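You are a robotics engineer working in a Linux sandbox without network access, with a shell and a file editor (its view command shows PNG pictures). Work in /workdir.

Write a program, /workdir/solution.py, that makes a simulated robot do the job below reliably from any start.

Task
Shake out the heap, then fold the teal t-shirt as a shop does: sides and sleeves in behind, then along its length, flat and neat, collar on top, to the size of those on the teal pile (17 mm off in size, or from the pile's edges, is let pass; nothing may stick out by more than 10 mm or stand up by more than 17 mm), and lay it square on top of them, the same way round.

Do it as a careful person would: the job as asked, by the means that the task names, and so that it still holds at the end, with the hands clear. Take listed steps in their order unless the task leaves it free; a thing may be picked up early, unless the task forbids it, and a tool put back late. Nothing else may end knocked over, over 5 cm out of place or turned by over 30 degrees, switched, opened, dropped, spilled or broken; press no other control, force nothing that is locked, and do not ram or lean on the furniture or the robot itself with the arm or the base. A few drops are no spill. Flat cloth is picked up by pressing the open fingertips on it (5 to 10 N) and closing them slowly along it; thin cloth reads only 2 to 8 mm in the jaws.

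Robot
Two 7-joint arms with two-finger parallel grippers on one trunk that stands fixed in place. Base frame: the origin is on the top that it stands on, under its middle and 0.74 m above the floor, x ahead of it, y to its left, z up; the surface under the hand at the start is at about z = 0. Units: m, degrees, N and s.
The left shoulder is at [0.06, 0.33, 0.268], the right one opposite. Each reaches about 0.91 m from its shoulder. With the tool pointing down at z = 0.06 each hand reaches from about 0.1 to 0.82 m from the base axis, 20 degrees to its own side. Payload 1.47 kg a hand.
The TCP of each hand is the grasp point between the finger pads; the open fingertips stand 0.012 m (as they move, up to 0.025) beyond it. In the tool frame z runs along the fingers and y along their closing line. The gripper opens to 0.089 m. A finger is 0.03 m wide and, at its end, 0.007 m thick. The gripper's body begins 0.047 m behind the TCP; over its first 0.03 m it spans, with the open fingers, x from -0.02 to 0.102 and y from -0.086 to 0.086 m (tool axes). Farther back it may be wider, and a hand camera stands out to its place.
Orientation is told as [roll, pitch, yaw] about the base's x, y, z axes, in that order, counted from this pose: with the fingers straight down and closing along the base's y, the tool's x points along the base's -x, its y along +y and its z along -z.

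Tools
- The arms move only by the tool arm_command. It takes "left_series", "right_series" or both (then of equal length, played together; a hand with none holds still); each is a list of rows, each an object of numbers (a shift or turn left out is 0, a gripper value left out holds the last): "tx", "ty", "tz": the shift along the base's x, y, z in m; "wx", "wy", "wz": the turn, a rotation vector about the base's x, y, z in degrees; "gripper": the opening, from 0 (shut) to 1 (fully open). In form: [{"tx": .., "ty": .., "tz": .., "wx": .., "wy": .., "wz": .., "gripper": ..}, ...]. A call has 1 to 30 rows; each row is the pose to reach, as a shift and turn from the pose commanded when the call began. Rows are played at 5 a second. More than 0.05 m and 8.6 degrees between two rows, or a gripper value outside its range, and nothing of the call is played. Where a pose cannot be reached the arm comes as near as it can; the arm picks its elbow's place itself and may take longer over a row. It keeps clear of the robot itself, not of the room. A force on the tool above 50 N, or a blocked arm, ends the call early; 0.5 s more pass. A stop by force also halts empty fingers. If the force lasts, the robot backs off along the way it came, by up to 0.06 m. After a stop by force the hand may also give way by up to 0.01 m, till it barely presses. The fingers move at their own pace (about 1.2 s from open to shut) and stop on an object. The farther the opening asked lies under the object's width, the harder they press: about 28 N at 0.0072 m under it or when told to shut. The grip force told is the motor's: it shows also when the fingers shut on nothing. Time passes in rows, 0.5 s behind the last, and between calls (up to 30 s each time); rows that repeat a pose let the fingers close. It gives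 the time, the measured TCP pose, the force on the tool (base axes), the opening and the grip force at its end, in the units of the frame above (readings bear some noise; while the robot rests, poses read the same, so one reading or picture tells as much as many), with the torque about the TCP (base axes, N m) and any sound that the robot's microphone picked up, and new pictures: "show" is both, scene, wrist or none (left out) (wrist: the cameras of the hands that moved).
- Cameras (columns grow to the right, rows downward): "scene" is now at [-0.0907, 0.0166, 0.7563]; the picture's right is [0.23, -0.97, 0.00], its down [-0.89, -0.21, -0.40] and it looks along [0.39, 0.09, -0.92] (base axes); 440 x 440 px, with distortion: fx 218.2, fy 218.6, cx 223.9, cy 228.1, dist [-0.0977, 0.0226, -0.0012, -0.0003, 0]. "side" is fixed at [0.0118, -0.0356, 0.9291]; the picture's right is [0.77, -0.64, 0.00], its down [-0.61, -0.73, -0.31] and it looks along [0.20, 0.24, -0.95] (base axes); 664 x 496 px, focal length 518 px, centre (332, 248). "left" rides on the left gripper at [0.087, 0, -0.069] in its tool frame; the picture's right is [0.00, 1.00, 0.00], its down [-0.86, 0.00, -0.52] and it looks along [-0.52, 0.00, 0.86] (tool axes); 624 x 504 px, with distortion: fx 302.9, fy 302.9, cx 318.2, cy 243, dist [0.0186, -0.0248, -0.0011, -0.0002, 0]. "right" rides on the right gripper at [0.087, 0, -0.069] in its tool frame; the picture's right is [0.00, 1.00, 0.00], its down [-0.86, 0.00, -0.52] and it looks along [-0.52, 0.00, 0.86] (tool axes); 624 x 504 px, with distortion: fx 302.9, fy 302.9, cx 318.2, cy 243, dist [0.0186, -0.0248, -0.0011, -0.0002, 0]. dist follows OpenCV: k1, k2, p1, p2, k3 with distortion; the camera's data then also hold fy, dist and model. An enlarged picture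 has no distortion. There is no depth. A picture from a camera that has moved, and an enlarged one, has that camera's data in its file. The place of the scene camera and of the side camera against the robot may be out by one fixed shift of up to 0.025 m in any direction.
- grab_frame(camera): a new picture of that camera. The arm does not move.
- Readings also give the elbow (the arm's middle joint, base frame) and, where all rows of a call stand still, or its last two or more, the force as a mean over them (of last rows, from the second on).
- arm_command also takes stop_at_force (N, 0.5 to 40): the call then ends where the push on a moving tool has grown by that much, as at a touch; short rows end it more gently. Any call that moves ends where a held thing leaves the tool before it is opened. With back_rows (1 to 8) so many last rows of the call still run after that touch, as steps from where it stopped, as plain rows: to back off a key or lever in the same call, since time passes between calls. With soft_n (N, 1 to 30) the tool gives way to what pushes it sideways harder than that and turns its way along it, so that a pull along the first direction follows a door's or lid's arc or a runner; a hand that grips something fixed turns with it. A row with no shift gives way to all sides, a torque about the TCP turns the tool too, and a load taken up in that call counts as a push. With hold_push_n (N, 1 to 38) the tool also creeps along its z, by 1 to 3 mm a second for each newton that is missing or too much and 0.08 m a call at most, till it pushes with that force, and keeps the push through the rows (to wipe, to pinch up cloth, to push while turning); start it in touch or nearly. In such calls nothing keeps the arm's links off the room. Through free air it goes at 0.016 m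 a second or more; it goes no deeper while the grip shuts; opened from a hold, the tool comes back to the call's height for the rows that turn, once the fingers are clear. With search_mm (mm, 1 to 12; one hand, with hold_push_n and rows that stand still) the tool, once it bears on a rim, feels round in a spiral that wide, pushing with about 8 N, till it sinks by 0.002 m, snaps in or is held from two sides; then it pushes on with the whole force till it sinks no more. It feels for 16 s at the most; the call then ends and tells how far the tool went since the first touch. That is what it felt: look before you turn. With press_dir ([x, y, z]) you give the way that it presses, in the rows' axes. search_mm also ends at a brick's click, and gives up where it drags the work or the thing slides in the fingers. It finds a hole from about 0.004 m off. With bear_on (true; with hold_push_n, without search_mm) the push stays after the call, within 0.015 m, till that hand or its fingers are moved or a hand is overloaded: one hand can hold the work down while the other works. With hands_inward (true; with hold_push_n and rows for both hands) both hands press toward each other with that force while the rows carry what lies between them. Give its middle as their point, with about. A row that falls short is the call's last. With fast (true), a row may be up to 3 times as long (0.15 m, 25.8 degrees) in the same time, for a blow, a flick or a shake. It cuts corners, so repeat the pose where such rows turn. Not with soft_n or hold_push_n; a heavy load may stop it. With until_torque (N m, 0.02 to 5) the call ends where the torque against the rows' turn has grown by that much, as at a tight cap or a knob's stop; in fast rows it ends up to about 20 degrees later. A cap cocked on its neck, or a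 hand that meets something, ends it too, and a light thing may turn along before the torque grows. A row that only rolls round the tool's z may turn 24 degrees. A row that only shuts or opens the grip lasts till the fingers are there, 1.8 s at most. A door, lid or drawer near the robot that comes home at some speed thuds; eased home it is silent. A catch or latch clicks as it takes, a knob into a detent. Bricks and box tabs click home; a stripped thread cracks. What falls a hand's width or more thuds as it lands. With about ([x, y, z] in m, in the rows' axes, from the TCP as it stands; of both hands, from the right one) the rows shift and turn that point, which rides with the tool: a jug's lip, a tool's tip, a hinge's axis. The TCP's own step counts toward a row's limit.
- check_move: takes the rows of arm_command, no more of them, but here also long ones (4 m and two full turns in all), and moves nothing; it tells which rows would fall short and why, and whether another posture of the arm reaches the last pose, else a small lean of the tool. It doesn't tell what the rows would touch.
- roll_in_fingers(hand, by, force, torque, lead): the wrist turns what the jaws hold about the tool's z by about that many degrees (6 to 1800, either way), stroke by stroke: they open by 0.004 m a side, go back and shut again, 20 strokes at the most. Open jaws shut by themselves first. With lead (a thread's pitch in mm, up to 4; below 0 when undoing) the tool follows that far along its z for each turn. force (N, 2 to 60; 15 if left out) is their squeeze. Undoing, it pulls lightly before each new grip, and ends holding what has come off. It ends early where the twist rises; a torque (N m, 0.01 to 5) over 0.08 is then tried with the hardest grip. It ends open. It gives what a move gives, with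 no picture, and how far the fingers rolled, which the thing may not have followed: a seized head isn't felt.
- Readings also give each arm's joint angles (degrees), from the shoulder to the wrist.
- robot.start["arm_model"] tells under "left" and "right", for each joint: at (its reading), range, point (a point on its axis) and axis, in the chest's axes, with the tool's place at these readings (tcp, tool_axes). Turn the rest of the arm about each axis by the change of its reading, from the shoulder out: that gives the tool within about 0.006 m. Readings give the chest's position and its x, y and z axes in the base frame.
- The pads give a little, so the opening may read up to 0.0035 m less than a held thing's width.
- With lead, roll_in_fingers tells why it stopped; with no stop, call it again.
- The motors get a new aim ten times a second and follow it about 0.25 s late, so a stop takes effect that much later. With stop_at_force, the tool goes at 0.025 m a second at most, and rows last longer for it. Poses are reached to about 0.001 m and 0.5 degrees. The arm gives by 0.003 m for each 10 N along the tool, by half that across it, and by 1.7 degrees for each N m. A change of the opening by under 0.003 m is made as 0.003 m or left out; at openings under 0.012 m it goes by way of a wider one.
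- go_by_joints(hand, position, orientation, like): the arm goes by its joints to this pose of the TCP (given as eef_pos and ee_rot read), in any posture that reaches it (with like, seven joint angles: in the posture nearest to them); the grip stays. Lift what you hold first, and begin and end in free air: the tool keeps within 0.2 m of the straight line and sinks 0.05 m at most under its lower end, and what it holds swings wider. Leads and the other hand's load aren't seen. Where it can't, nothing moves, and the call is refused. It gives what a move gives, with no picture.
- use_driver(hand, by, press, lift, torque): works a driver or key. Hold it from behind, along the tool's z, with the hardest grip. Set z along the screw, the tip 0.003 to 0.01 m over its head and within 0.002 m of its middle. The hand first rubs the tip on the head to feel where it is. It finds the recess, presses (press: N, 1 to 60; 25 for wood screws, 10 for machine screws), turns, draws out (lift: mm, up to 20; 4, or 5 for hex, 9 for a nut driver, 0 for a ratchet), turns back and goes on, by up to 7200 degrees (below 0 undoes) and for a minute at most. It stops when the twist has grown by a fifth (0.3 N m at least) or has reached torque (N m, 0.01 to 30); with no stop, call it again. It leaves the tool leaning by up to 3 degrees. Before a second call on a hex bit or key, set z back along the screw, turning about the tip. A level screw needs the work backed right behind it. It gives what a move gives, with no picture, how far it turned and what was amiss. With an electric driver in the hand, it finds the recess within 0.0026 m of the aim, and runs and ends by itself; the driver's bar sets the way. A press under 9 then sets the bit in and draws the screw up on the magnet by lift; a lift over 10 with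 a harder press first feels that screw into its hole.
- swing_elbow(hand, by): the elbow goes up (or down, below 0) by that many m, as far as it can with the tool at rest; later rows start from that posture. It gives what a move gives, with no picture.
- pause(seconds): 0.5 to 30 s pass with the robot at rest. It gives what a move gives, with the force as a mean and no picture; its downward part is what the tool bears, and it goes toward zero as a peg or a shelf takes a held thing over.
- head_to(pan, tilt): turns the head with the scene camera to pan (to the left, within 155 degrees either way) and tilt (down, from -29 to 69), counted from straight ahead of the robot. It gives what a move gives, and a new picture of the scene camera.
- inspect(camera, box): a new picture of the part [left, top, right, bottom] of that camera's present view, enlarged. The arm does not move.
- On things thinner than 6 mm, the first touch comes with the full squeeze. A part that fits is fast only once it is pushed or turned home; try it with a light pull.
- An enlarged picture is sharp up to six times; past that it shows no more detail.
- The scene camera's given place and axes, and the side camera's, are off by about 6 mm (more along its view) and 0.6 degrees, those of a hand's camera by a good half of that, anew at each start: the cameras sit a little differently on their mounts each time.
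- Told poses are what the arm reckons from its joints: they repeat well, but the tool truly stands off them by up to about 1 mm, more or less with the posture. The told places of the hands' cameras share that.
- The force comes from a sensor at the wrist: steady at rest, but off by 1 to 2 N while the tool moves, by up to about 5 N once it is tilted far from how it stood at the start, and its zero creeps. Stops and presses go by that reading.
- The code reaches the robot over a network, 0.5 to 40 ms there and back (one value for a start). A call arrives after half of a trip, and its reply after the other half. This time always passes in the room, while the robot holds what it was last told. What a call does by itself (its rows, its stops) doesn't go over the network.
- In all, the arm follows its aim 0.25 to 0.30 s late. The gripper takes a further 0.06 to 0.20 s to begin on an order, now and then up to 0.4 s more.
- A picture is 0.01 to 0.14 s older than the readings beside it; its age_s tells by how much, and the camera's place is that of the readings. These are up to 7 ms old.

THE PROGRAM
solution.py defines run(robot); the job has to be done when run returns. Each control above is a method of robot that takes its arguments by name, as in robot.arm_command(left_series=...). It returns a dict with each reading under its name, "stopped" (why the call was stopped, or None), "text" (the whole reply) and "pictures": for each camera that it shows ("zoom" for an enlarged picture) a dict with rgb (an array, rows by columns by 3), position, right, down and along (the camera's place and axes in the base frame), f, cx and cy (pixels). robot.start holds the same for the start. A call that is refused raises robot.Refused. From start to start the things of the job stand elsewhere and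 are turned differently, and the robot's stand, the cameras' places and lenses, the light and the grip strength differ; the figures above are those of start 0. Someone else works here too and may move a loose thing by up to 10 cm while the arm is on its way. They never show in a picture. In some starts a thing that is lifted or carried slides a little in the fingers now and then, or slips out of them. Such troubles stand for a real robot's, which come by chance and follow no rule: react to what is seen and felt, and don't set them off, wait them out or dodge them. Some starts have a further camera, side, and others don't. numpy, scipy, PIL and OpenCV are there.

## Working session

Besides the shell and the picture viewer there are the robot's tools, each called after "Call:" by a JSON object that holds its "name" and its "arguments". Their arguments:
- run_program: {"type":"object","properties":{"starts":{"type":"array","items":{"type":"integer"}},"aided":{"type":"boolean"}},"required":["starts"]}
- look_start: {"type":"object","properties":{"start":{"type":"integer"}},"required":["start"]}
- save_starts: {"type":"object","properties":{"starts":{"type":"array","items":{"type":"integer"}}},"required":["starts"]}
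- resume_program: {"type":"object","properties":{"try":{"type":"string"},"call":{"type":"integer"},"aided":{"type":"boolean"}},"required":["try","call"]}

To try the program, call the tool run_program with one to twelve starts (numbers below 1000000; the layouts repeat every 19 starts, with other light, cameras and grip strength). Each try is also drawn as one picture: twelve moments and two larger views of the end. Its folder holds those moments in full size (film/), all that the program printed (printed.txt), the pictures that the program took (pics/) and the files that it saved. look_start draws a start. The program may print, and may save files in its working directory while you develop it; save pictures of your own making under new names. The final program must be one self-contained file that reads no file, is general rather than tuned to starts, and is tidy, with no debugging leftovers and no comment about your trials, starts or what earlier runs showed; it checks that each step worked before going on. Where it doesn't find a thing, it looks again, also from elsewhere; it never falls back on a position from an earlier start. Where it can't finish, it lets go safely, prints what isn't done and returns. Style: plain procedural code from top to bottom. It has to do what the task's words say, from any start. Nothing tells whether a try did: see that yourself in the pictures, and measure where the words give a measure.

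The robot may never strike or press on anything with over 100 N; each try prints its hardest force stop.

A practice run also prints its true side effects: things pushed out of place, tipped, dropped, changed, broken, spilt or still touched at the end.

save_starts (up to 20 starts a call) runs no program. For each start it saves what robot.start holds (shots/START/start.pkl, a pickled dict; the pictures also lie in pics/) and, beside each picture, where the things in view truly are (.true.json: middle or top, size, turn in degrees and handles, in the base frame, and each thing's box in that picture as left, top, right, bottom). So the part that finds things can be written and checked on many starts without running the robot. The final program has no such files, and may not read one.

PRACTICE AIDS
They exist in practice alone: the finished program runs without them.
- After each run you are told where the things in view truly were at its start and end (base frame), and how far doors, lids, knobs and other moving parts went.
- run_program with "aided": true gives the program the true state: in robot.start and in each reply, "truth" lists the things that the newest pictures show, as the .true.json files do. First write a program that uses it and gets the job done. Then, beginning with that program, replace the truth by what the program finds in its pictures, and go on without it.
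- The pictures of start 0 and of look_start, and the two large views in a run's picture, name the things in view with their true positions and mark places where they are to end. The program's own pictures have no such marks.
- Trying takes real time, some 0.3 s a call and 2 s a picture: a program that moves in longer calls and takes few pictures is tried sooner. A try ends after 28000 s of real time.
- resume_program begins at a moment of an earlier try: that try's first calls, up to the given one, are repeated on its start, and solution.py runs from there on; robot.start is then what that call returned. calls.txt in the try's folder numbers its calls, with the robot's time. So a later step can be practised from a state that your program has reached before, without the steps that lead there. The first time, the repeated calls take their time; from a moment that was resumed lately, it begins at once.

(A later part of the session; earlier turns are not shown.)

```bash
cd /workdir && for s in runs/028_start*; do echo "=== $s"; cat $s/log.txt | cut -c1-260 | head -60; done
```

```text
=== runs/028_start0
   edge 0 0.72 0.25 0.027
   edge 90 0.97 0.36 0.023
   edge 180 0.1 -0.09 0.039
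   edge -90 0.45 0.39 0.02
shirt [array([0.16, 0.08]), array([0.19, 0.64])] [np.False_, np.False_]
    truth {'centre': [0.169, 0.057, 0.032], 'corners': [[0.052, 0.009, 0.008], [0.125, -0.041, 0.002], [0.269, 0.128, 0.004], [0.22, 0.158, 0.004]], 'top_z': 0.111, 'lies_open': 0.2, 'neck': [0.147, -0.027, 0.005]}
    truth pile [0.129, 0.545, 0.031] -105.0
clutter 47 [0.22 0.75] [0.29 0.81]
pile {'centre': [0.129, 0.546], 'up': [0.97, -0.243], 'length': 0.225, 'width': 0.19, 'top': 0.04, 'disc': [0.103, 0.552]} -14.1
    truth {'centre': [0.169, 0.057, 0.032], 'corners': [[0.052, 0.009, 0.008], [0.125, -0.041, 0.002], [0.269, 0.128, 0.004], [0.22, 0.158, 0.004]], 'top_z': 0.111, 'lies_open': 0.2, 'neck': [0.147, -0.027, 0.005]}
    truth pile [0.129, 0.545, 0.031] -105.0
    truth {'centre': [0.169, 0.057, 0.032], 'corners': [[0.052, 0.009, 0.008], [0.125, -0.041, 0.002], [0.269, 0.128, 0.004], [0.22, 0.158, 0.004]], 'top_z': 0.111, 'lies_open': 0.2, 'neck': [0.147, -0.027, 0.005]}
    truth pile [0.129, 0.545, 0.031] -105.0
relief pile median 0.039 p95 0.071 p99.5 0.089
pile {'centre': [0.129, 0.547], 'up': [0.97, -0.245], 'length': 0.226, 'width': 0.192, 'top': 0.039, 'disc': [0.103, 0.553]} -14.2
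PILE 18.5 [0.129 0.545] -15.0 lower [0.01  0.003] -3.0 seen off [-0.     0.002] 0.8
work place [0.41 0.  ] -180 -0.096
push left 0.018 [0.389 0.367] -10
    [0.053, 0.651, -0.009, 120.82, 7.685, -12.882] [-144, 4, -54, -86, -84, -116, 6, -26]
   F [-0.5  1.7  2.9]
      elbow left 37.0 [0.094 0.115] [0.145 0.15 ]
      elbow left 39.1 [0.001 0.018] [0.161 0.167]
    truth {'centre': [0.169, 0.057, 0.032], 'corners': [[0.052, 0.009, 0.008], [0.125, -0.041, 0.002], [0.269, 0.128, 0.004], [0.22, 0.158, 0.004]], 'top_z': 0.111, 'lies_open': 0.2, 'neck': [0.147, -0.027, 0.005]}
    truth pile [0.384, 0.369, 0.031] -117.0
pile {'centre': [0.382, 0.37], 'up': [0.896, -0.443], 'length': 0.225, 'width': 0.181, 'top': 0.039, 'disc': [0.358, 0.382]} -26.3
PILE 39.9 [0.384 0.369] -27.0 lower [0.003 0.006] -3.0 seen off [-0.002  0.001] 0.7
push left 0.018 [0.129 0.547] 12
    [0.495, 0.287, -0.009, -26.326, -13.444, 6.652] [5, -145, -85, -55, -25, 5]
   F [0.4 0.3 0.4]
      elbow left 49.4 [0.061 0.09  0.118] [0.149 0.129 0.117]
      elbow left 50.8 [0.002 0.017 0.037] [0.149 0.129 0.117]
      elbow left 53.0 [0.098 0.141 0.174] [0.1   0.096 0.079]
      elbow left 55.1 [0.001 0.039 0.068] [0.063 0.053 0.037]
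      elbow left 57.0 [0.103 0.14 ] [0.027 0.021]
      elbow left 59.1 [0.02  0.056] [0.037 0.037]
    truth {'centre': [0.169, 0.057, 0.032], 'corners': [[0.052, 0.009, 0.008], [0.125, -0.041, 0.002], [0.269, 0.128, 0.004], [0.22, 0.158, 0.004]], 'top_z': 0.111, 'lies_open': 0.2, 'neck': [0.147, -0.027, 0.005]}
    truth pile [0.126, 0.529, 0.031] -98.0
clutter 66 [0.22 0.72] [0.31 0.82]
pile {'centre': [0.126, 0.533], 'up': [0.992, -0.127], 'length': 0.225, 'width': 0.182, 'top': 0.039, 'disc': [0.1, 0.536]} -7.3
PILE 59.8 [0.126 0.529] -8.0 lower [ 0.004 -0.004] -2.0 seen off [-0.     0.004] 0.7
=== runs/028_start16
   edge 0 0.73 0.3 0.018
   edge 90 0.42 0.0 0.005
   edge -179 0.07 -0.04 0.046
   edge -89 0.47 0.28 0.028
shirt [array([0.19, 0.06]), array([0.05, 0.52])] [np.False_, np.False_]
    truth {'centre': [0.151, 0.063, 0.032], 'corners': [[0.051, -0.008, 0.004], [0.1, -0.038, 0.004], [0.268, 0.111, 0.008], [0.195, 0.161, 0.002]], 'top_z': 0.111, 'lies_open': 0.2, 'neck': [0.173, 0.147, 0.005]}
    truth pile [0.104, 0.534, 0.031] -59.0
clutter 29 [0.24 0.77] [0.29 0.81]
pile {'centre': [0.105, 0.536], 'up': [0.845, 0.534], 'length': 0.231, 'width': 0.185, 'top': 0.04, 'disc': [0.081, 0.521]} 32.3
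    truth {'centre': [0.151, 0.063, 0.032], 'corners': [[0.051, -0.008, 0.004], [0.1, -0.038, 0.004], [0.268, 0.111, 0.008], [0.195, 0.161, 0.002]], 'top_z': 0.111, 'lies_open': 0.2, 'neck': [0.173, 0.147, 0.005]}
    truth pile [0.104, 0.534, 0.031] -59.0
    truth {'centre': [0.151, 0.063, 0.032], 'corners': [[0.051, -0.008, 0.004], [0.1, -0.038, 0.004], [0.268, 0.111, 0.008], [0.195, 0.161, 0.002]], 'top_z': 0.111, 'lies_open': 0.2, 'neck': [0.173, 0.147, 0.005]}
    truth pile [0.104, 0.534, 0.031] -59.0
relief pile median 0.038 p95 0.042 p99.5 0.045
pile {'centre': [0.104, 0.534], 'up': [0.844, 0.537], 'length': 0.234, 'width': 0.192, 'top': 0.038, 'disc': [0.079, 0.519]} 32.5
PILE 18.1 [0.104 0.534] 31.0 lower [0.008 0.001] -3.0 seen off [-0.  0.] 1.5
work place [0.39 0.  ] -180 -0.097
push left 0.013 [0.384 0.374] -50
    [-0.024, 0.548, -0.008, 167.484, 24.406, -5.418] [-123, -17, -33, -107, -63, -137, 3, -47]
   >> 28.3 stopped in row 18 (left hand): the force on the tool passed its limit at 50 N (the readings are from after the stop); the commanded pose is now the measured one [([0.0419, 0.357, 0.564], [0.1402, 0.5525, 0.0233]), ([-0.011, -0.3261, 0.5569], [0.425,
Traceback (most recent call last):
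  File "solution.py", line 1688, in run
    push_pile(robot, SIDES, goal, turn)
    ~~~~~~~~~^^^^^^^^^^^^^^^^^^^^^^^^^^
  File "solution.py", line 1480, in push_pile
    past_slips(robot, {h: way[0]}, *[{h: V, 'step': 0.02} for V in way[1:]])
    ~~~~~~~~~~^^^^^^^^^^^^^^^^^^^^^^^^^^^^^^^^^^^^^^^^^^^^^^^^^^^^^^^^^^^^^^
  File "solution.py", line 393, in past_slips
    legs = glide(robot, *legs, **options)
  File "solution.py", line 386, in glide
    play(robot, {h: np.array(V) for h, V in rows.items()}, gaps, **options)
    ~~~~^^^^^^^^^^^^^^^^^^^^^^^^^^^^^^^^^^^^^^^^^^^^^^^^^^^^^^^^^^^^^^^^^^^
  File "solution.py", line 360, in play
    raise Halt('an arm was stopped')
<run_path>.Halt: an arm was stopped

=== runs/028_start17
   edge 0 0.72 0.28 0.019
   edge 90 0.48 0.03 -0.0
   edge 180 0.09 -0.0 0.035
   edge -90 0.47 0.4 0.023
clutter 24 [0.32 0.78] [0.37 0.81]
clutter 16 [0.34 0.78] [0.37 0.81]
shirt [array([0.16, 0.06]), array([0.26, 0.59])] [np.False_, np.False_]
      elbow left 14.2 [0.086 0.119 0.157] [0.142 0.127 0.117]
      elbow left 16.3 [0.008 0.034 0.068] [0.094 0.079 0.067]
    truth {'centre': [0.151, 0.063, 0.032], 'corners': [[0.051, -0.008, 0.004], [0.1, -0.038, 0.004], [0.268, 0.111, 0.008], [0.195, 0.161, 0.002]], 'top_z': 0.111, 'lies_open': 0.2, 'neck': [0.173, 0.147, 0.005]}
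    truth pile [0.198, 0.565, 0.031] -88.0
clutter 16 [0.35 0.81] [0.38 0.84]
pile {'centre': [0.204, 0.569], 'up': [0.999, 0.047], 'length': 0.227, 'width': 0.181, 'top': 0.04, 'disc': [0.177, 0.568]} 2.7
      elbow left 19.2 [0.111 0.119 0.124] [0.105 0.114 0.125]
      elbow left 21.4 [0.012 0.021 0.027] [0.093 0.107 0.122]
    truth {'centre': [0.151, 0.063, 0.032], 'corners': [[0.051, -0.008, 0.004], [0.1, -0.038, 0.004], [0.268, 0.111, 0.008], [0.195, 0.161, 0.002]], 'top_z': 0.111, 'lies_open': 0.2, 'neck': [0.173, 0.147, 0.005]}
    truth pile [0.198, 0.565, 0.031] -88.0
    truth {'centre': [0.151, 0.063, 0.032], 'corners': [[0.051, -0.008, 0.004], [0.1, -0.038, 0.004], [0.268, 0.111, 0.008], [0.195, 0.161, 0.002]], 'top_z': 0.111, 'lies_open': 0.2, 'neck': [0.173, 0.147, 0.005]}
    truth pile [0.198, 0.565, 0.031] -88.0
relief pile median 0.038 p95 0.043 p99.5 0.049
pile {'centre': [0.201, 0.566], 'up': [0.999, 0.044], 'length': 0.225, 'width': 0.185, 'top': 0.038, 'disc': [0.175, 0.565]} 2.5
PILE 23.5 [0.198 0.565] 2.0 lower [0.01  0.005] -3.0 seen off [0.003 0.001] 0.5
work place [0.39 0.  ] -180 -0.097
push left 0.013 [0.361 0.366] -10
    [0.101, 0.638, -0.008, 137.498, 18.431, -16.891] [-111, -29, -21, -119, -51, -141, 4, -59]
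   >> 35.6 stopped in row 20 (left hand): the force on the tool passed its limit at 50 N (the readings are from after the stop); the commanded pose is now the measured one [([0.088, 0.329, 0.5639], [0.2503, 0.486, 0.0235]), ([-0.0089, -0.3289, 0.5581], [0.4256
Traceback (most recent call last):
  File "solution.py", line 1688, in run
    push_pile(robot, SIDES, goal, turn)
    ~~~~~~~~~^^^^^^^^^^^^^^^^^^^^^^^^^^
  File "solution.py", line 1480, in push_pile
    past_slips(robot, {h: way[0]}, *[{h: V, 'step': 0.02} for V in way[1:]])
    ~~~~~~~~~~^^^^^^^^^^^^^^^^^^^^^^^^^^^^^^^^^^^^^^^^^^^^^^^^^^^^^^^^^^^^^^
  File "solution.py", line 393, in past_slips
    legs = glide(robot, *legs, **options)
  File "solution.py", line 386, in glide
    play(robot, {h: np.array(V) for h, V in rows.items()}, gaps, **options)
    ~~~~^^^^^^^^^^^^^^^^^^^^^^^^^^^^^^^^^^^^^^^^^^^^^^^^^^^^^^^^^^^^^^^^^^^
  File "solution.py", line 360, in play
    raise Halt('an arm was stopped')
<run_path>.Halt: an arm was stopped

=== runs/028_start18
   edge 0 0.72 0.28 0.026
   edge 90 0.43 -0.04 0.005
   edge -179 0.11 -0.08 0.029
   edge -89 0.45 0.35 0.026
shirt [array([0.15, 0.08])] [np.False_]
    truth {'centre': [0.169, 0.057, 0.032], 'corners': [[0.052, 0.009, 0.008], [0.125, -0.041, 0.002], [0.269, 0.128, 0.004], [0.22, 0.158, 0.004]], 'top_z': 0.111, 'lies_open': 0.2, 'neck': [0.147, -0.027, 0.005]}
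    truth pile [0.119, 0.527, 0.031] -118.0
clutter 52 [0.24 0.74] [0.3  0.81]
pile {'centre': [0.117, 0.532], 'up': [0.885, -0.466], 'length': 0.222, 'width': 0.188, 'top': 0.04, 'disc': [0.093, 0.544]} -27.8
    truth {'centre': [0.169, 0.057, 0.032], 'corners': [[0.052, 0.009, 0.008], [0.125, -0.041, 0.002], [0.269, 0.128, 0.004], [0.22, 0.158, 0.004]], 'top_z': 0.111, 'lies_open': 0.2, 'neck': [0.147, -0.027, 0.005]}
    truth pile [0.119, 0.527, 0.031] -118.0
    truth {'centre': [0.169, 0.057, 0.032], 'corners': [[0.052, 0.009, 0.008], [0.125, -0.041, 0.002], [0.269, 0.128, 0.004], [0.22, 0.158, 0.004]], 'top_z': 0.111, 'lies_open': 0.2, 'neck': [0.147, -0.027, 0.005]}
    truth pile [0.119, 0.527, 0.031] -118.0
relief pile median 0.032 p95 0.048 p99.5 0.075
pile {'centre': [0.116, 0.528], 'up': [0.883, -0.469], 'length': 0.227, 'width': 0.198, 'top': 0.032, 'disc': [0.093, 0.541]} -28.0
PILE 18.6 [0.119 0.527] -28.0 lower [0.007 0.007] -3.0 seen off [-0.003  0.001] 0.0
work place [0.41 0.  ] -180 -0.096
push left 0.014 [0.436 0.348] -20
    [-0.008, 0.582, -0.008, 152.044, 22.083, -11.72] [-151, 11, -79, -61, -109, -91, -19, -2]
   >> 31.0 stopped in row 16 (left hand): the force on the tool passed its limit at 50 N (the readings are from after the stop); the commanded pose is now the measured one [([0.0291, 0.3371, 0.5641], [0.1213, 0.5487, 0.0274]), ([-0.009, -0.324, 0.5569], [0.425
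Traceback (most recent call last):
  File "solution.py", line 1688, in run
    push_pile(robot, SIDES, goal, turn)
    ~~~~~~~~~^^^^^^^^^^^^^^^^^^^^^^^^^^
  File "solution.py", line 1480, in push_pile
    past_slips(robot, {h: way[0]}, *[{h: V, 'step': 0.02} for V in way[1:]])
    ~~~~~~~~~~^^^^^^^^^^^^^^^^^^^^^^^^^^^^^^^^^^^^^^^^^^^^^^^^^^^^^^^^^^^^^^
  File "solution.py", line 393, in past_slips
    legs = glide(robot, *legs, **options)
  File "solution.py", line 386, in glide
    play(robot, {h: np.array(V) for h, V in rows.items()}, gaps, **options)
    ~~~~^^^^^^^^^^^^^^^^^^^^^^^^^^^^^^^^^^^^^^^^^^^^^^^^^^^^^^^^^^^^^^^^^^^
  File "solution.py", line 360, in play
    raise Halt('an arm was stopped')
<run_path>.Halt: an arm was stopped

=== runs/028_start5
   edge 0 0.73 0.29 0.016
   edge 90 0.42 0.03 -0.001
   edge 180 0.07 0.02 0.039
   edge -90 0.46 0.3 0.021
shirt [array([0.19, 0.08]), array([0.01, 0.55])] [np.False_, np.False_]
    truth {'centre': [0.169, 0.057, 0.032], 'corners': [[0.052, 0.009, 0.008], [0.125, -0.041, 0.002], [0.269, 0.128, 0.004], [0.22, 0.158, 0.004]], 'top_z': 0.111, 'lies_open': 0.2, 'neck': [0.147, -0.027, 0.005]}
    truth pile [0.05, 0.512, 0.031] -90.0
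clutter 45 [0.25 0.74] [0.3  0.81]
pile {'centre': [0.045, 0.517], 'up': [1.0, 0.01], 'length': 0.231, 'width': 0.191, 'top': 0.04, 'disc': [0.018, 0.517]} 0.6
    truth {'centre': [0.169, 0.057, 0.032], 'corners': [[0.052, 0.009, 0.008], [0.125, -0.041, 0.002], [0.269, 0.128, 0.004], [0.22, 0.158, 0.004]], 'top_z': 0.111, 'lies_open': 0.2, 'neck': [0.147, -0.027, 0.005]}
    truth pile [0.05, 0.512, 0.031] -90.0
      elbow left 16.9 [0.083 0.1   0.117] [0.109 0.095 0.083]
      elbow left 18.2 [0.007 0.019 0.032] [0.115 0.107 0.102]
    truth {'centre': [0.169, 0.057, 0.032], 'corners': [[0.052, 0.009, 0.008], [0.125, -0.041, 0.002], [0.269, 0.128, 0.004], [0.22, 0.158, 0.004]], 'top_z': 0.111, 'lies_open': 0.2, 'neck': [0.147, -0.027, 0.005]}
    truth pile [0.05, 0.512, 0.031] -90.0
relief pile median 0.038 p95 0.043 p99.5 0.079
pile {'centre': [0.044, 0.516], 'up': [1.0, 0.004], 'length': 0.225, 'width': 0.196, 'top': 0.038, 'disc': [0.018, 0.516]} 0.2
PILE 19.4 [0.05  0.512] 0.0 lower [0.01  0.003] -3.0 seen off [-0.006  0.004] 0.2
work place [0.39 0.  ] -180 -0.097
push left 0.014 [0.404 0.296] -60
    [-0.091, 0.534, -0.008, 180.234, 25.0, 0.102] [-158, 18, -68, -72, -98, -102, -8, -12]
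   >> 29.2 stopped in row 15 (left hand): the force on the tool passed its limit at 50 N (the readings are from after the stop); the commanded pose is now the measured one [([0.0471, 0.3311, 0.5649], [0.074, 0.549, 0.024]), ([-0.0088, -0.3248, 0.5581], [0.4256
Traceback (most recent call last):
  File "solution.py", line 1688, in run
    push_pile(robot, SIDES, goal, turn)
    ~~~~~~~~~^^^^^^^^^^^^^^^^^^^^^^^^^^
  File "solution.py", line 1480, in push_pile
    past_slips(robot, {h: way[0]}, *[{h: V, 'step': 0.02} for V in way[1:]])
    ~~~~~~~~~~^^^^^^^^^^^^^^^^^^^^^^^^^^^^^^^^^^^^^^^^^^^^^^^^^^^^^^^^^^^^^^
  File "solution.py", line 393, in past_slips
    legs = glide(robot, *legs, **options)
  File "solution.py", line 386, in glide
    play(robot, {h: np.array(V) for h, V in rows.items()}, gaps, **options)
    ~~~~^^^^^^^^^^^^^^^^^^^^^^^^^^^^^^^^^^^^^^^^^^^^^^^^^^^^^^^^^^^^^^^^^^^
  File "solution.py", line 360, in play
    raise Halt('an arm was stopped')
<run_path>.Halt: an arm was stopped

=== runs/028_start7
   edge 45 1.07 0.32 0.016
   edge 135 0.45 0.26 0.022
   edge -134 0.35 0.09 0.03
   edge -44 0.39 0.03 0.019
shirt [array([ 0.23, -0.07]), array([0.5, 0.3])] [np.True_, np.False_]
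      elbow left 15.3 [0.109 0.118 0.127] [0.059 0.053 0.049]
      elbow left 16.8 [0.003 0.012 0.021] [0.045 0.044 0.042]
    truth {'centre': [0.485, 0.274, 0.032], 'corners': [[0.605, 0.254, 0.004], [0.593, 0.309, 0.004], [0.369, 0.324, 0.008], [0.384, 0.236, 0.002]], 'top_z': 0.111, 'lies_open': 0.2, 'neck': [0.41, 0.231, 0.005]}
    truth pile [0.219, -0.092, 0.031] 65.0
clutter 50 [-0.15 -0.16] [-0.07 -0.06]
pile {'centre': [0.222, -0.092], 'up': [-0.907, 0.422], 'length': 0.224, 'width': 0.18, 'top': 0.04, 'disc': [0.244, -0.102]} 155.0
    truth {'centre': [0.485, 0.274, 0.032], 'corners': [[0.605, 0.254, 0.004], [0.593, 0.309, 0.004], [0.369, 0.324, 0.008], [0.384, 0.236, 0.002]], 'top_z': 0.111, 'lies_open': 0.2, 'neck': [0.41, 0.231, 0.005]}
    truth pile [0.219, -0.092, 0.031] 65.0
    truth {'centre': [0.485, 0.274, 0.032], 'corners': [[0.605, 0.254, 0.004], [0.593, 0.309, 0.004], [0.369, 0.324, 0.008], [0.384, 0.236, 0.002]], 'top_z': 0.111, 'lies_open': 0.2, 'neck': [0.41, 0.231, 0.005]}
    truth pile [0.219, -0.092, 0.031] 65.0
relief pile median 0.038 p95 0.042 p99.5 0.043
pile {'centre': [0.222, -0.092], 'up': [-0.905, 0.425], 'length': 0.225, 'width': 0.182, 'top': 0.036, 'disc': [0.245, -0.103]} 154.9
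PILE 20.4 [ 0.219 -0.092] 155.0 lower [0.011 0.006] -3.0 seen off [ 0.003 -0.   ] -0.1
work place [0.44 0.22] -10 -0.121
```

```bash
cd /workdir && cat src/a_body.py src/b_motion.py
```

```text
import itertools

import cv2
import numpy as np
from scipy.spatial.transform import Rotation as Rot

HANDS = ('left', 'right')
OTHER = {'left': 'right', 'right': 'left'}
BASE = {'left': np.array([0.06, 0.33]), 'right': np.array([0.06, -0.33])}
SHOULDER_Z = 0.268
DOWN = np.diag([-1.0, 1.0, -1.0])
FULL = 0.089
SHELF_Z, SHELF_DEPTH = 0.70, 0.24       # room left along the wall behind the table for what hangs on it
S = {}


# ---------------------------------------------------------------- geometry
# A "stance" of a hand is [x, y, z, cam, tilt_x, tilt_y]: the lowest edge of the shut fingertips, the
# direction of its camera side and the way and angle that its fingertips lean (degrees).

def unit(a):
    return np.stack([np.cos(np.radians(a)), np.sin(np.radians(a))], -1)


def angle(v):
    v = np.asarray(v)
    return np.degrees(np.arctan2(v[..., 1], v[..., 0]))


def wrap(a):
    return (a + 180.0) % 360.0 - 180.0


def norm(v):
    return np.linalg.norm(v, axis=-1)


def normed(v):
    return v / np.maximum(norm(v), 1e-9)[..., None]


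def left_of(v):
    return np.stack([-v[..., 1], v[..., 0]], -1)


def dot(a, b):
    return np.sum(a * b, -1)


def middle(o):
    return (o.max(0) + o.min(0)) / 2


def ring(centre, radius):
    return centre + radius * unit(np.arange(0.0, 360.0, 30.0))


def stance(h, xy, z, cam=None, tilt=(0.0, 0.0)):
    az = angle(np.asarray(xy)[:2] - BASE[h])
    return np.array([xy[0], xy[1], z, az if cam is None else az + wrap(cam - az), tilt[0], tilt[1]])


def raised(V, dz):
    return V + np.array([0, 0, dz, 0, 0, 0])


def tip_offset(R):
    edge = np.clip(6 * R[..., 2, :2], -1, 1) * [0.015, 0.007]
    return 0.0245 * R[..., 2] - edge[..., :1] * R[..., 0] - edge[..., 1:] * R[..., 1]


def tool_pose(V):
    """TCP place and tool axes of stances."""
    V = np.asarray(V, float)
    flat = V.reshape(-1, 6)
    zero = np.zeros(len(flat))
    swing = Rot.from_rotvec(np.stack([flat[:, 5], -flat[:, 4], zero], 1), degrees=True)
    twist = Rot.from_rotvec(np.stack([zero, zero, flat[:, 3] + 180], 1), degrees=True)
    R = ((swing * twist).as_matrix() @ DOWN).reshape(V.shape[:-1] + (3, 3))
    return V[..., :3] - tip_offset(R), R


def stance_of(h, p, R):
    tilt = normed(R[:2, 2]) * np.degrees(np.arccos(np.clip(-R[2, 2], -1, 1)))
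    swing = Rot.from_rotvec([tilt[1], -tilt[0], 0], degrees=True).as_matrix()
    tips = p + tip_offset(R)
    return stance(h, tips, tips[2], angle((swing.T @ R)[:, 0]), tilt)


# ---------------------------------------------------------------- room for the arms
HAND_BALLS = np.array([[0, 0, 0], [0, 0.035, -0.06], [0, -0.035, -0.06], [0.085, 0, -0.08],
                       [0, 0, -0.11], [0, 0, -0.175], [0, 0, -0.24]])
RADII = np.array([0.02, 0.035, 0.035, 0.032, 0.048, 0.045, 0.05,
                  0.06, 0.05, 0.05, 0.06, 0.08, 0.07, 0.07, 0.09, 0.07, 0.065])


def limbs(h, V):
    """Balls that cover the arm with its elbow on top, and how far (m) its joints stay from their limits."""
    p, R = tool_pose(V)
    z = R[..., 2]
    shoulder = np.r_[BASE[h], SHOULDER_Z]
    flange = p - 0.247 * z
    fore = normed((flange - shoulder) * [1, 1, 0]) + [0, 0, 0.3]
    for _ in range(6):
        side = normed(fore - dot(fore, z)[..., None] * z)
        wrist = flange - 0.076 * side
        out = normed((wrist - shoulder) * [1, 1, 0])
        W = dot(wrist - shoulder, out) + 1j * (wrist[..., 2] - SHOULDER_Z)
        D = np.abs(W)
        E = 0.2977 * W / D * np.exp(1j * np.arccos(np.clip((D * D - 0.0347) / (0.5954 * D), -1, 1)))
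        f = (W - E) / np.abs(W - E) * np.exp(-0.2225j)
        fore = f.real[..., None] * out + f.imag[..., None] * [0, 0, 1]
    arm = np.stack([W, W - 0.09 * f, W - 0.18 * f, W - 0.27 * f, E, 0.68 * E, 0.36 * E, 0 * E, 0 * E - 0.11j, 0 * E - 0.21j], -1)
    arm = shoulder + arm.real[..., None] * out[..., None, :] + arm.imag[..., None] * [0, 0, 1]
    hand = p[..., None, :] + np.einsum('...ij,kj->...ki', R, HAND_BALLS)
    bend = np.degrees(np.arccos(np.clip(dot(fore, z), -1, 1)))
    roll = np.degrees(np.arccos(np.clip(dot(side, R[..., 0]), -1, 1)))
    up = normed([0, 0, 1] - fore[..., 2:] * fore)
    twist = np.degrees(np.arccos(np.clip(-dot(normed(z - dot(z, fore)[..., None] * fore), up), -1, 1)))
    joints = np.minimum.reduce([0.645 - D, (D - 0.175) / 1.5, (W.real - 0.07) / 2, (bend - 8) / 400, (160 - roll) / 800, (95 - twist) / 600])
    return np.concatenate([hand, arm], -2), joints


def room_around(P):
    """Least room (m) that an arm's balls leave to the walls, the shelf, the mast and the arm itself."""
    gaps = np.hypot(P[..., 0] - np.clip(P[..., 0], -0.08, np.where(P[..., 2] < 0.2, 0.05, 0.0)), P[..., 1]) - 0.035
    for normal, offset, wall in S['edges']:
        if wall:
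            a = offset + 0.01 - P[..., :2] @ normal
            shelf = np.hypot(np.maximum(a - SHELF_DEPTH, 0), np.maximum(SHELF_Z - P[..., 2], 0))
            gaps = np.minimum.reduce([gaps, a, shelf if wall == 'back' else a])
    gaps[..., 1:7] = np.minimum(gaps[..., 1:7], P[..., 1:7, 2] + 0.02)
    own = norm(P[..., :7, None, :] - P[..., None, 14:, :]) - RADII[:7, None] - RADII[14:]
    return np.minimum((gaps - RADII)[..., :12].min(-1), own.min((-1, -2)) + 0.015)


def slack(h, V):
    """Least room (m) that stances leave, to the joints' limits and around the arm."""
    P, joints = limbs(h, V)
    return np.minimum(room_around(P), joints)


def apart(L, R):
    """Least distance between the two arms, from their balls."""
    L, R = L.astype(np.float32), R.astype(np.float32)
    d2 = dot(L, L)[..., :, None] + dot(R, R)[..., None, :] - 2 * L @ np.swapaxes(R, -1, -2)
    return (np.sqrt(np.maximum(d2, 0)) - RADII[:, None] - RADII).min((-1, -2))


ENOUGH = 0.025
HOVER = 0.06
NO_SPINS = (0.0,), (0.0,)
# Leans of a hand about its closing line, at the beginning and the end of a path.
ANY_LEAN = [(a, b) for a in range(-40, 51, 10) for b in range(-40, 51, 10) if abs(a - b) <= 50]
STEADY_LEAN = [(a, a) for a in range(-40, 41, 5)]
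SLOW_LEAN = [(a, a + b) for a in range(-40, 41, 5) for b in (0, 15, -15, 30, -30) if abs(a + b) <= 50]


def with_hover(V):
    return np.concatenate([V, raised(V[..., [0, -1], :], HOVER)], -2)


def postures(h, way, keep, spins=(0.0,), leans=ANY_LEAN):
    """The best ways for a hand to follow a path of stances, leaning about its closing line, either side forward, turned by one of the spins."""
    az = angle(way[:, :2] - BASE[h])
    spin, flip, a, b = np.array([(s, f, a, b) for s in spins for f in (0.0, 180.0) for a, b in leans if a == b or len(way) > 1]).T
    V = np.tile(way, (len(spin), 1, 1))
    V[..., 3] += (az[0] + wrap(way[0, 3] + spin + flip - az[0]) - way[0, 3])[:, None]
    V[..., 4:] += np.linspace(a, b, len(way)).T[..., None] * unit(V[..., 3])
    costs = (np.abs(a) + np.abs(b) + (1 if leans is ANY_LEAN else 4) * np.abs(a - b) + 2 * np.abs(spin)) * 6e-5 + np.abs(V[..., 3] - az).max(1) * 2e-5
    costs += 0.03 * max(norm(way[:, :2] - BASE[h]).max() - 0.45, 0)
    room = np.minimum(slack(h, with_hover(V)).min(1), ENOUGH)
    order = np.argsort(costs - room)
    rank = np.where(flip[order] > 0, np.cumsum(flip[order] > 0), np.cumsum(flip[order] == 0))
    best = order[rank <= keep]
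    return V[best], room[best], costs[best]


def share_out(ways, keep=40, spins=NO_SPINS, orders=(HANDS, HANDS[::-1]), leans=ANY_LEAN):
    """Gives one or two paths to the hands. Returns the room that this leaves and each hand's stances, in the paths' order."""
    found = []
    for order in orders:
        sets = {h: postures(h, way, keep, spin, leans) for h, way, spin in zip(order, ways, spins)}
        if len(ways) == 1:
            V, room, cost = sets[order[0]]
            found.append((room[0] - cost[0], room[0], {order[0]: V[0]}))
            continue
        (VL, room_l, cost_l), (VR, room_r, cost_r) = sets['left'], sets['right']
        room = np.minimum(room_l[:, None], room_r)
        if room.max() > -0.03:
            L, R = limbs('left', with_hover(VL))[0], limbs('right', with_hover(VR))[0]
            room = np.minimum(room, apart(L[:, None], R[None]).min(-1))
        else:
            room = room - 0.2
        score = room - cost_l[:, None] - cost_r
        i, j = np.unravel_index(score.argmax(), score.shape)
        found.append((score[i, j], room[i, j], {h: VL[i] if h == 'left' else VR[j] for h in order}))
    return max(found, key=lambda f: f[0])[1:]


def room_along(legs):
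    """Least room that both arms have on straight ways through these legs."""
    ways = {h: np.concatenate([np.linspace(a[h], b[h], 6) for a, b in zip(legs, legs[1:])]) for h in HANDS}
    return min(min(slack(h, ways[h]).min() for h in HANDS), apart(*(limbs(h, ways[h])[0] for h in HANDS)).min())


# ---------------------------------------------------------------- moving
class Halt(Exception):
    """A move or a grasp did not come off; the step may be tried again."""


class Slip(Halt):
    """The cloth left a hand on the way; holds the legs that were still to go."""


class Spoilt(Exception):
    """The shirt does not lie as a step needs it; it has to be shaken out anew."""


def measured(h):
    r = S['last']
    return np.array(r[h + '_eef_pos']), Rot.from_euler('xyz', r[h + '_ee_rot'], degrees=True).as_matrix() @ DOWN


def take_reading(reply, hands=()):
    """Keeps a reply; the named hands are from now on taken to be aimed where they stand."""
    S['last'] = reply
    for h in hands:
        S['aim'][h] = stance_of(h, *measured(h))
    return reply


def force(h):
    return np.array(S['last'][h + '_wrist_force'])


def opening(h):
    return S['last'][h + '_finger_gap']


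def forward(h, q):
    """TCP place, tool axes and the joints' points and axes at these joint angles."""
    model = S['model'][h]
    turns = Rot.from_rotvec(normed(np.array(model['axis'])) * np.subtract(q, model['at'])[:, None], degrees=True).as_matrix()
    R, t, points, axes = np.eye(3), np.array(S['chest']), [], []
    for a, p, turn in zip(model['axis'], model['point'], turns):
        points.append(R @ p + t)
        axes.append(R @ a)
        t, R = t + R @ (p - turn @ p), R @ turn
    return R @ np.array(model['tcp']) + t, R @ np.array(model['tool_axes']).T, np.array(points), np.array(axes)


def joint_step(h, q, p, R, free=slice(None)):
    """The least change of the free joints that takes the tool toward a pose."""
    t, Q, points, axes = forward(h, q)
    miss = np.r_[p - t, 0.3 * Rot.from_matrix(R @ Q.T).as_rotvec()]
    J = np.r_[np.cross(axes, t - points).T, 0.3 * axes.T][:, free]
    change = np.degrees(J.T @ np.linalg.solve(J @ J.T + 2e-5 * np.eye(6), miss))
    return change * min(1.0, 20.0 / max(np.abs(change).max(), 1e-9))


def upright_posture(h, V):
    """Joint angles for a stance, with the elbow on top."""
    p, R = tool_pose(V)
    sign = -1.0 if h == 'left' else 1.0
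    az = angle((p - 0.2 * R[:, 2])[:2] - BASE[h])
    q = np.array([sign * az, 10.0, 0.0, 110.0, 0.0, 60.0, sign * wrap(az - V[3])])
    free = [0, 1, 3, 4, 5, 6]
    for _ in range(40):
        q[free] += joint_step(h, q, p, R, free)
    return wrap(q)


def jump(robot, h, V):
    """Goes by joints to a stance, in the posture with the elbow on top."""
    p, R = tool_pose(V)
    rpy = Rot.from_matrix(R @ DOWN.T).as_euler('xyz', degrees=True)
    reply = take_reading(robot.go_by_joints(hand=h, position=p.tolist(), orientation=rpy.tolist(), like=upright_posture(h, V).tolist()))
    remark(reply)  #dbg
    S['aim'][h] = V
    if reply['stopped']:
        take_reading(reply, [h])
        raise Halt('an arm was stopped')


def centre_elbow(robot, h):
    """Brings an elbow back on top: by the joints where the hand may sway as much as that takes, else by a swing."""
    V = S['aim'][h]
    sway = max(min(0.25 * V[2], slack(h, V)), 0.003) if opening(h) > 0.012 else 0.004
    for swung in (False, True):
        halfway = (np.array(S['last'][h + '_joint angles']) + upright_posture(h, V)) / 2
        if V[2] > 0.04 and norm(forward(h, halfway)[0] - tool_pose(V)[0]) < sway:
            try:
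                return jump(robot, h, V)
            except robot.Refused as why:  #dbg
                log('      refused', why)  #dbg
            except robot.Refused:
                pass
        if not swung:
            take_reading(robot.swing_elbow(hand=h, by=0.15))


def foreseen(h, way):
    """The balls that cover an arm as it follows stances: with the elbow on top, and as it drifts from its present posture."""
    q = np.array(S['last'][h + '_joint angles'])
    way = np.vstack([S['aim'][h], way])
    on_top = limbs(h, way)[0]
    P = on_top.copy()
    for k, V in enumerate(way):
        for pose in zip(*tool_pose(np.linspace(way[max(k - 1, 0)], V, 4)[1:])):
            q += joint_step(h, q, *pose)
        _, _, points, axes = forward(h, q)
        fore = axes[4] * np.sign(axes[4] @ (points[4] - points[3]))
        P[k, 7:11] = points[4] - np.outer([0, 0.09, 0.18, 0.27], fore)
        P[k, 11:14] = points[1] + np.outer([1, 0.68, 0.36], points[3] - points[1])
    return on_top, P


def mind_elbows(robot, rows):
    """Brings elbows back on top that are about to drift too near to something. Returns how many rows can then be played."""
    count = len(next(iter(rows.values())))
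    centred = []
    while True:
        balls = {h: foreseen(h, rows.get(h, np.zeros((0, 6)))) for h in HANDS}
        safe = {}
        for h in rows:
            drift = norm(balls[h][0][:, 11] - balls[h][1][:, 11])
            planned, room = (np.minimum(room_around(P), apart(P, balls[OTHER[h]][1])) for P in balls[h])
            S['drift'][h] = drift[0] if h in centred else min(S['drift'][h], drift[0])
            bad = drift > S['drift'][h] + np.where(room < np.minimum(planned - 0.008, 0.02), 0.012, 0.11)
            safe[h] = int(np.argmax(np.r_[bad[1:], True]))
            if h in centred or safe[h] < 2 and safe[h] < count: log('      elbow', h, S['last']['time'], np.round(drift[:3], 3), np.round(room[:3], 3))  #dbg
        due = [h for h in rows if safe[h] < min(2, count) and h not in centred]
        if not due:
            return min(max(min(safe.values()), 2), count)
        centre_elbow(robot, due[0])
        centred.append(due[0])


def play(robot, rows, gaps, **options):
    """Plays rows of stances (hand -> array) with their openings (hand -> list)."""
    count, k = len(next(iter(rows.values()))), 0
    while k < count:
        size = 30 if options else mind_elbows(robot, {h: V[k:k + 30] for h, V in rows.items()})
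        part = {h: V[k:k + size] for h, V in rows.items()}
        series = {}
        for h, V in part.items():
            p0, R0 = tool_pose(S['aim'][h])
            p, R = tool_pose(V)
            steps = np.c_[p - p0, Rot.from_matrix(R @ R0.T).as_rotvec(degrees=True)]
            series[h + '_series'] = [dict(zip(('tx', 'ty', 'tz', 'wx', 'wy', 'wz'), map(float, s))) for s in steps]
            for row, gap in zip(series[h + '_series'], gaps[h][k:]):
                if gap is not None:
                    row['gripper'] = min(float(gap) / FULL, 1.0)
        reply = take_reading(robot.arm_command(**series, **options))
        remark(reply)  #dbg
        if reply['stopped'] or 'out of reach' in reply['text']:
            take_reading(reply, rows)
            if 'left the tool' not in str(reply['stopped']):
                raise Halt('an arm was stopped')
            k += int(sum(norm(V[:, :3] - S['aim'][h][:3]) + np.abs(wrap(V[:, 3] - S['aim'][h][3])) / 200 for h, V in part.items()).argmin())
            for h, V in rows.items():
                S['aim'][h][3] = V[k, 3] + wrap(S['aim'][h][3] - V[k, 3])
            raise Slip([dict({h: V[i] for h, V in rows.items()}, gap=next(iter(gaps.values()))[i]) for i in range(k, count)])
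        for h, V in part.items():
            S['aim'][h] = np.array(V[-1])
        k += size


def glide(robot, *legs, step=0.045, turn=8.0, **options):
    """Goes through legs (hand -> stance). A leg may also give 'gap', its own 'step' and its least 'rows'."""
    hands = [h for h in HANDS if any(h in leg for leg in legs)]
    now = {h: S['aim'][h] for h in hands}
    rows, gaps = {h: [] for h in hands}, {h: [] for h in hands}
    for leg in legs:
        count = leg.get('rows', 1)
        for h in hands:
            p, R = tool_pose(np.linspace(now[h], leg.get(h, now[h]), 5))
            turned = np.degrees(Rot.from_matrix(R[1:] @ np.swapaxes(R[:-1], 1, 2)).magnitude())
            count = max(count, 4 * norm(np.diff(p, axis=0)).max() / leg.get('step', step), 4 * turned.max() / turn)
        count = int(np.ceil(count))
        for h in hands:
            rows[h] += list(np.linspace(now[h], leg.get(h, now[h]), count + 1)[1:])
            gaps[h] += [leg.get('gap') if h in leg else None] * count
            now[h] = rows[h][-1]
    play(robot, {h: np.array(V) for h, V in rows.items()}, gaps, **options)


def past_slips(robot, *legs, **options):
    """Goes through legs, and goes on where the robot stops because cloth left a hand."""
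    while legs:
        try:
            legs = glide(robot, *legs, **options)
        except Slip as slip:
            legs = slip.args[0][1:]


def grip(robot, hands, gap):
    take_reading(robot.arm_command(**{h + '_series': [{'gripper': gap / FULL}] for h in hands}))


def round_base(h, A, B, f):
    """Stances between two others, on a curve round the arm's base."""
    ends = []
    for V in (A, B):
        az, out = angle(V[:2] - BASE[h]), normed(V[:2] - BASE[h])
        ends.append([norm(V[:2] - BASE[h]), az, V[2], wrap(V[3] - az), V[4:] @ out, V[4:] @ left_of(out)])
    r, az, z, cam, ahead, aside = (np.array(ends[0]) + np.outer(f, np.subtract(ends[1], ends[0]))).T
    out = unit(az)
    V = np.c_[BASE[h] + r[:, None] * out, z, az + cam, ahead[:, None] * out + aside[:, None] * left_of(out)]
    V[:, 3] += A[3] - (ends[0][1] + ends[0][3])
    return V


def resting(h):
    out = unit(30.0 if h == 'left' else -3.0)
    return stance(h, BASE[h] + 0.36 * out, 0.2, tilt=5 * out)


def travel(robot, goals, gap=None):
    """Takes empty hands through free air to stances. The other hand, unless it is shut, makes way if it has to."""
    start = dict(S['aim'])
    goals = {h: V for h, V in goals.items() if np.abs(V - start[h]).max() > 1e-6} or goals
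    f = np.linspace(0, 1, 7)[1:]
    rest = {h: resting(h) for h in HANDS}
    plans = []
    for aside in ({}, rest) if len(goals) == 1 else ({},):
        end = {**start, **aside, **goals}
        lifted = {h: raised(V, max(HOVER - V[2], 0)) if end[h] is not V else V for h, V in start.items()}
        plans.append([lifted, end])
        for h in HANDS:
            o = OTHER[h]
            plans.append([lifted, {h: end[h], o: lifted[o]}, end])
            plans.append([lifted, {h: rest[h], o: end[o]}, end])
            plans.append([lifted, {h: rest[h], o: lifted[o]}, {h: rest[h], o: end[o]}, end])
    shut = [h for h in HANDS if h not in goals and opening(h) < 0.012]
    best = None
    for plan in [plan for plan in plans if all(leg[h] is start[h] for leg in plan for h in shut)]:
        ways = {h: np.concatenate([round_base(h, a[h], b[h], f) for a, b in zip(plan, plan[1:])]) for h in HANDS}
        between = apart(*(limbs(h, ways[h])[0] for h in HANDS))
        room = np.minimum.reduce([slack(h, ways[h]) for h in HANDS] + [between])
        length = np.maximum(*(norm(np.diff(ways[h][:, :3], axis=0)) for h in HANDS)).sum()
        score = min(room.min(), ENOUGH) + 0.3 * min(room[-1], ENOUGH) + 0.1 * min(between[1:-2].min(), 0.08) - 0.005 * length - 0.001 * len(plan)
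        if best is None or score > best[0]:
            best = score, plan, ways, room.min()
    _, plan, ways, room = best
    if room < 0.005: log('   travel room', round(room, 3), len(plan))  #dbg
    moving = [h for h in HANDS if np.abs(ways[h] - start[h]).max() > 1e-6] or list(goals)
    marks = {h: np.vstack([plan[0][h], ways[h]])[::2] for h in moving}
    for h in moving:
        marks[h][:, 3] = np.unwrap(marks[h][:, 3], period=360)
    legs = [dict({h: marks[h][i] for h in moving}, gap=gap if i else None) for i in range(len(marks[moving[0]]))]
    glide(robot, *legs[all(plan[0][h][2] == start[h][2] for h in moving):], step=0.049, turn=8.4)
    for h in moving:
        V = S['aim'][h]
        S['aim'][h] = stance(h, V, V[2], V[3], V[4:])


def through(marks, spacing=0.04):
    """Places along the straight lines through some marks."""
    marks = np.array(marks, float)
    return np.vstack([marks[0]] + [np.linspace(a, b, int(norm(b - a) / spacing) + 2)[1:] for a, b in zip(marks, marks[1:])])


def free_way(h, points, cam=None):
    """Stances at these places that lean toward or away from the arm's base as little and as evenly as leaves it room."""
    leans = np.arange(-40, 71, 2.0)
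    V = np.array([[stance(h, p, p[2], cam)] * len(leans) for p in points])
    V[..., 4:] = leans[:, None] * normed(V[..., :2] - BASE[h])
    wrist = norm(limbs(h, V)[0][..., 7, :2] - BASE[h])
    costs = np.abs(leans) * 2e-4 + 2 * np.maximum(ENOUGH - slack(h, V), 0) + 0.6 * np.maximum(0.15 - wrist, 0)
    change = 3e-4 * np.maximum(np.abs(leans[:, None] - leans) - 6, 0) ** 2
    for k in range(1, len(V)):
        costs[k] += (costs[k - 1] + change).min(1)
    best = [costs[-1].argmin()]
    for k in range(len(V) - 2, -1, -1):
        best.insert(0, (costs[k] + change[best[0]]).argmin())
    return V[np.arange(len(V)), best]


CAMERA = np.array([0.087, 0, -0.069])
CAMERA_AXES = np.array([[0, 1, 0], [-0.856, 0, -0.517], [-0.517, 0, 0.856]])


def clear_of_fingers(u, v):
    """How far directions in a hand camera's view lie from its open fingers and from the picture's borders."""
    u = np.abs(u)
    past = np.maximum.reduce([0.13 - v, np.minimum(0.68 - v, 0.32 - u), 0.7 * (u - 0.42 - v)])
    return np.minimum.reduce([past, 1.0 - u, v + 0.78])


def viewpoint(points, height, hands=HANDS, sway=0.0):
    """A hand and a stance from which its camera, at a height, has a free view of these places, also when shifted sideways by sway."""
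    hull = cv2.convexHull(points.astype(np.float32))[:, 0]
    hull = np.linspace(hull, np.roll(hull, 1, 0), 4)[1:].transpose(1, 0, 2).reshape(-1, 2)[::len(hull) // 12 + 1]
    target, half = middle(points), np.ptp(points, axis=0).mean() / 2
    lean, turn, aim = np.array(list(itertools.product(np.arange(-12.0, 46.0, 6.0), np.arange(-120.0, 121.0, 15.0), (-28, -23, -18, -13)))).T
    options = []
    for h in hands:
        cam = angle(target - BASE[h]) + turn
        ahead = np.tan(np.radians(lean + aim))
        V = np.c_[np.zeros((len(lean), 3)), cam, lean[:, None] * unit(cam)]
        p, R = tool_pose(V)
        eye = np.c_[target - (ahead * height)[:, None] * unit(cam), np.full(len(lean), height)]
        V[:, :3] = eye - R @ CAMERA - p
        rays = (np.c_[hull, np.zeros(len(hull))] - eye[:, None]) @ R @ CAMERA_AXES.T
        framed = clear_of_fingers(rays[..., 0] / rays[..., 2], rays[..., 1] / rays[..., 2]).min(1)
        balls = limbs(h, V)[0]
        down = np.clip(1 - balls[:, 12:, 2:] / height, 0, 1)
        sight = norm(balls[:, 12:, :2] - eye[:, None, :2] - down * (target - eye[:, None, :2])) - RADII[12:] - down[..., 0] * half
        room = np.minimum(slack(h, V), norm(balls[:, 7, :2] - BASE[h]) - 0.13 - sway) - 0.5 * sway
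        effort = np.maximum(norm(V[:, :3] - S['aim'][h][:3]) / 0.25, np.abs(wrap(S['aim'][h][3] - angle(S['aim'][h][:2] - BASE[h])) - turn) / 42)
        score = (np.minimum(room, ENOUGH) + 0.3 * np.minimum(sight.min(1), 0) + 0.3 * np.minimum(framed - 0.05, 0)
                 - 0.02 * np.abs(ahead) - 3e-5 * np.abs(turn) - 0.002 * effort)
        options.append((score.max() - 0.008 * (h == 'right'), h, V[score.argmax()]))
    _, h, V = max(options, key=lambda option: option[0])
    return h, stance(h, V, V[2], V[3], V[4:])


# ---------------------------------------------------------------- taking and letting go of cloth
def press(robot, spots, push, tolerance=1.7):
    """Comes down from above on stances and corrects their height till each hand bears with this force."""
    zero = {h: force(h)[2] for h in spots}
    aim = dict(spots)
    glide(robot, {h: raised(V, 0.014) for h, V in aim.items()}, dict(aim, rows=2))
    for _ in range(4):
        felt = {h: force(h)[2] - zero[h] for h in spots}
        log('   press', {h[0]: (round(float(felt[h]), 1), round(float(aim[h][2]), 4)) for h in spots})  #dbg
        if all(abs(f - push) < tolerance for f in felt.values()):
            break
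        aim = {h: raised(aim[h], np.clip((f - push) * 0.00055, -0.004, 0.006) - (0.001 if f < 0.7 else 0)) for h, f in felt.items()}
        glide(robot, dict(aim, rows=2))


def pinch(robot, spots, inward, gap, push=7.0, least=0.0014):
    """Presses the open fingertips on the cloth at stances and shuts them; a hand that misses tries farther inward."""
    travel(robot, {h: raised(V, HOVER) for h, V in spots.items()}, gap)
    S['seen'] = None
    for _ in range(3):
        press(robot, spots, push)
        grip(robot, spots, 0.0)
        tell('pinched', list(spots))  #dbg
        spots = {h: V + np.r_[0.004 * inward[h], 0, 0, 0, 0] for h, V in spots.items() if opening(h) < least}
        if not spots:
            return
        gap, push = gap + 0.008, push + 1.0
        glide(robot, dict({h: raised(S['aim'][h], 0.006) for h in spots}, gap=0.012, rows=2),
              dict({h: raised(V, 0.03) for h, V in spots.items()}, gap=gap, rows=3))
    raise Halt('the fingers did not get hold of the cloth')


def let_go(robot):
    """Opens both hands where they are and takes them to rest."""
    for _ in range(3):
        try:
            take_reading(S['last'], HANDS)
            glide(robot, dict({h: raised(V, 0.004) for h, V in S['aim'].items()}, gap=0.04, rows=3),
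                  {h: raised(V, np.clip(0.12 - V[2], 0.004, 0.06)) for h, V in S['aim'].items()})
            return travel(robot, {h: resting(h) for h in HANDS}, FULL)
        except (Halt, robot.Refused):
            pass
```

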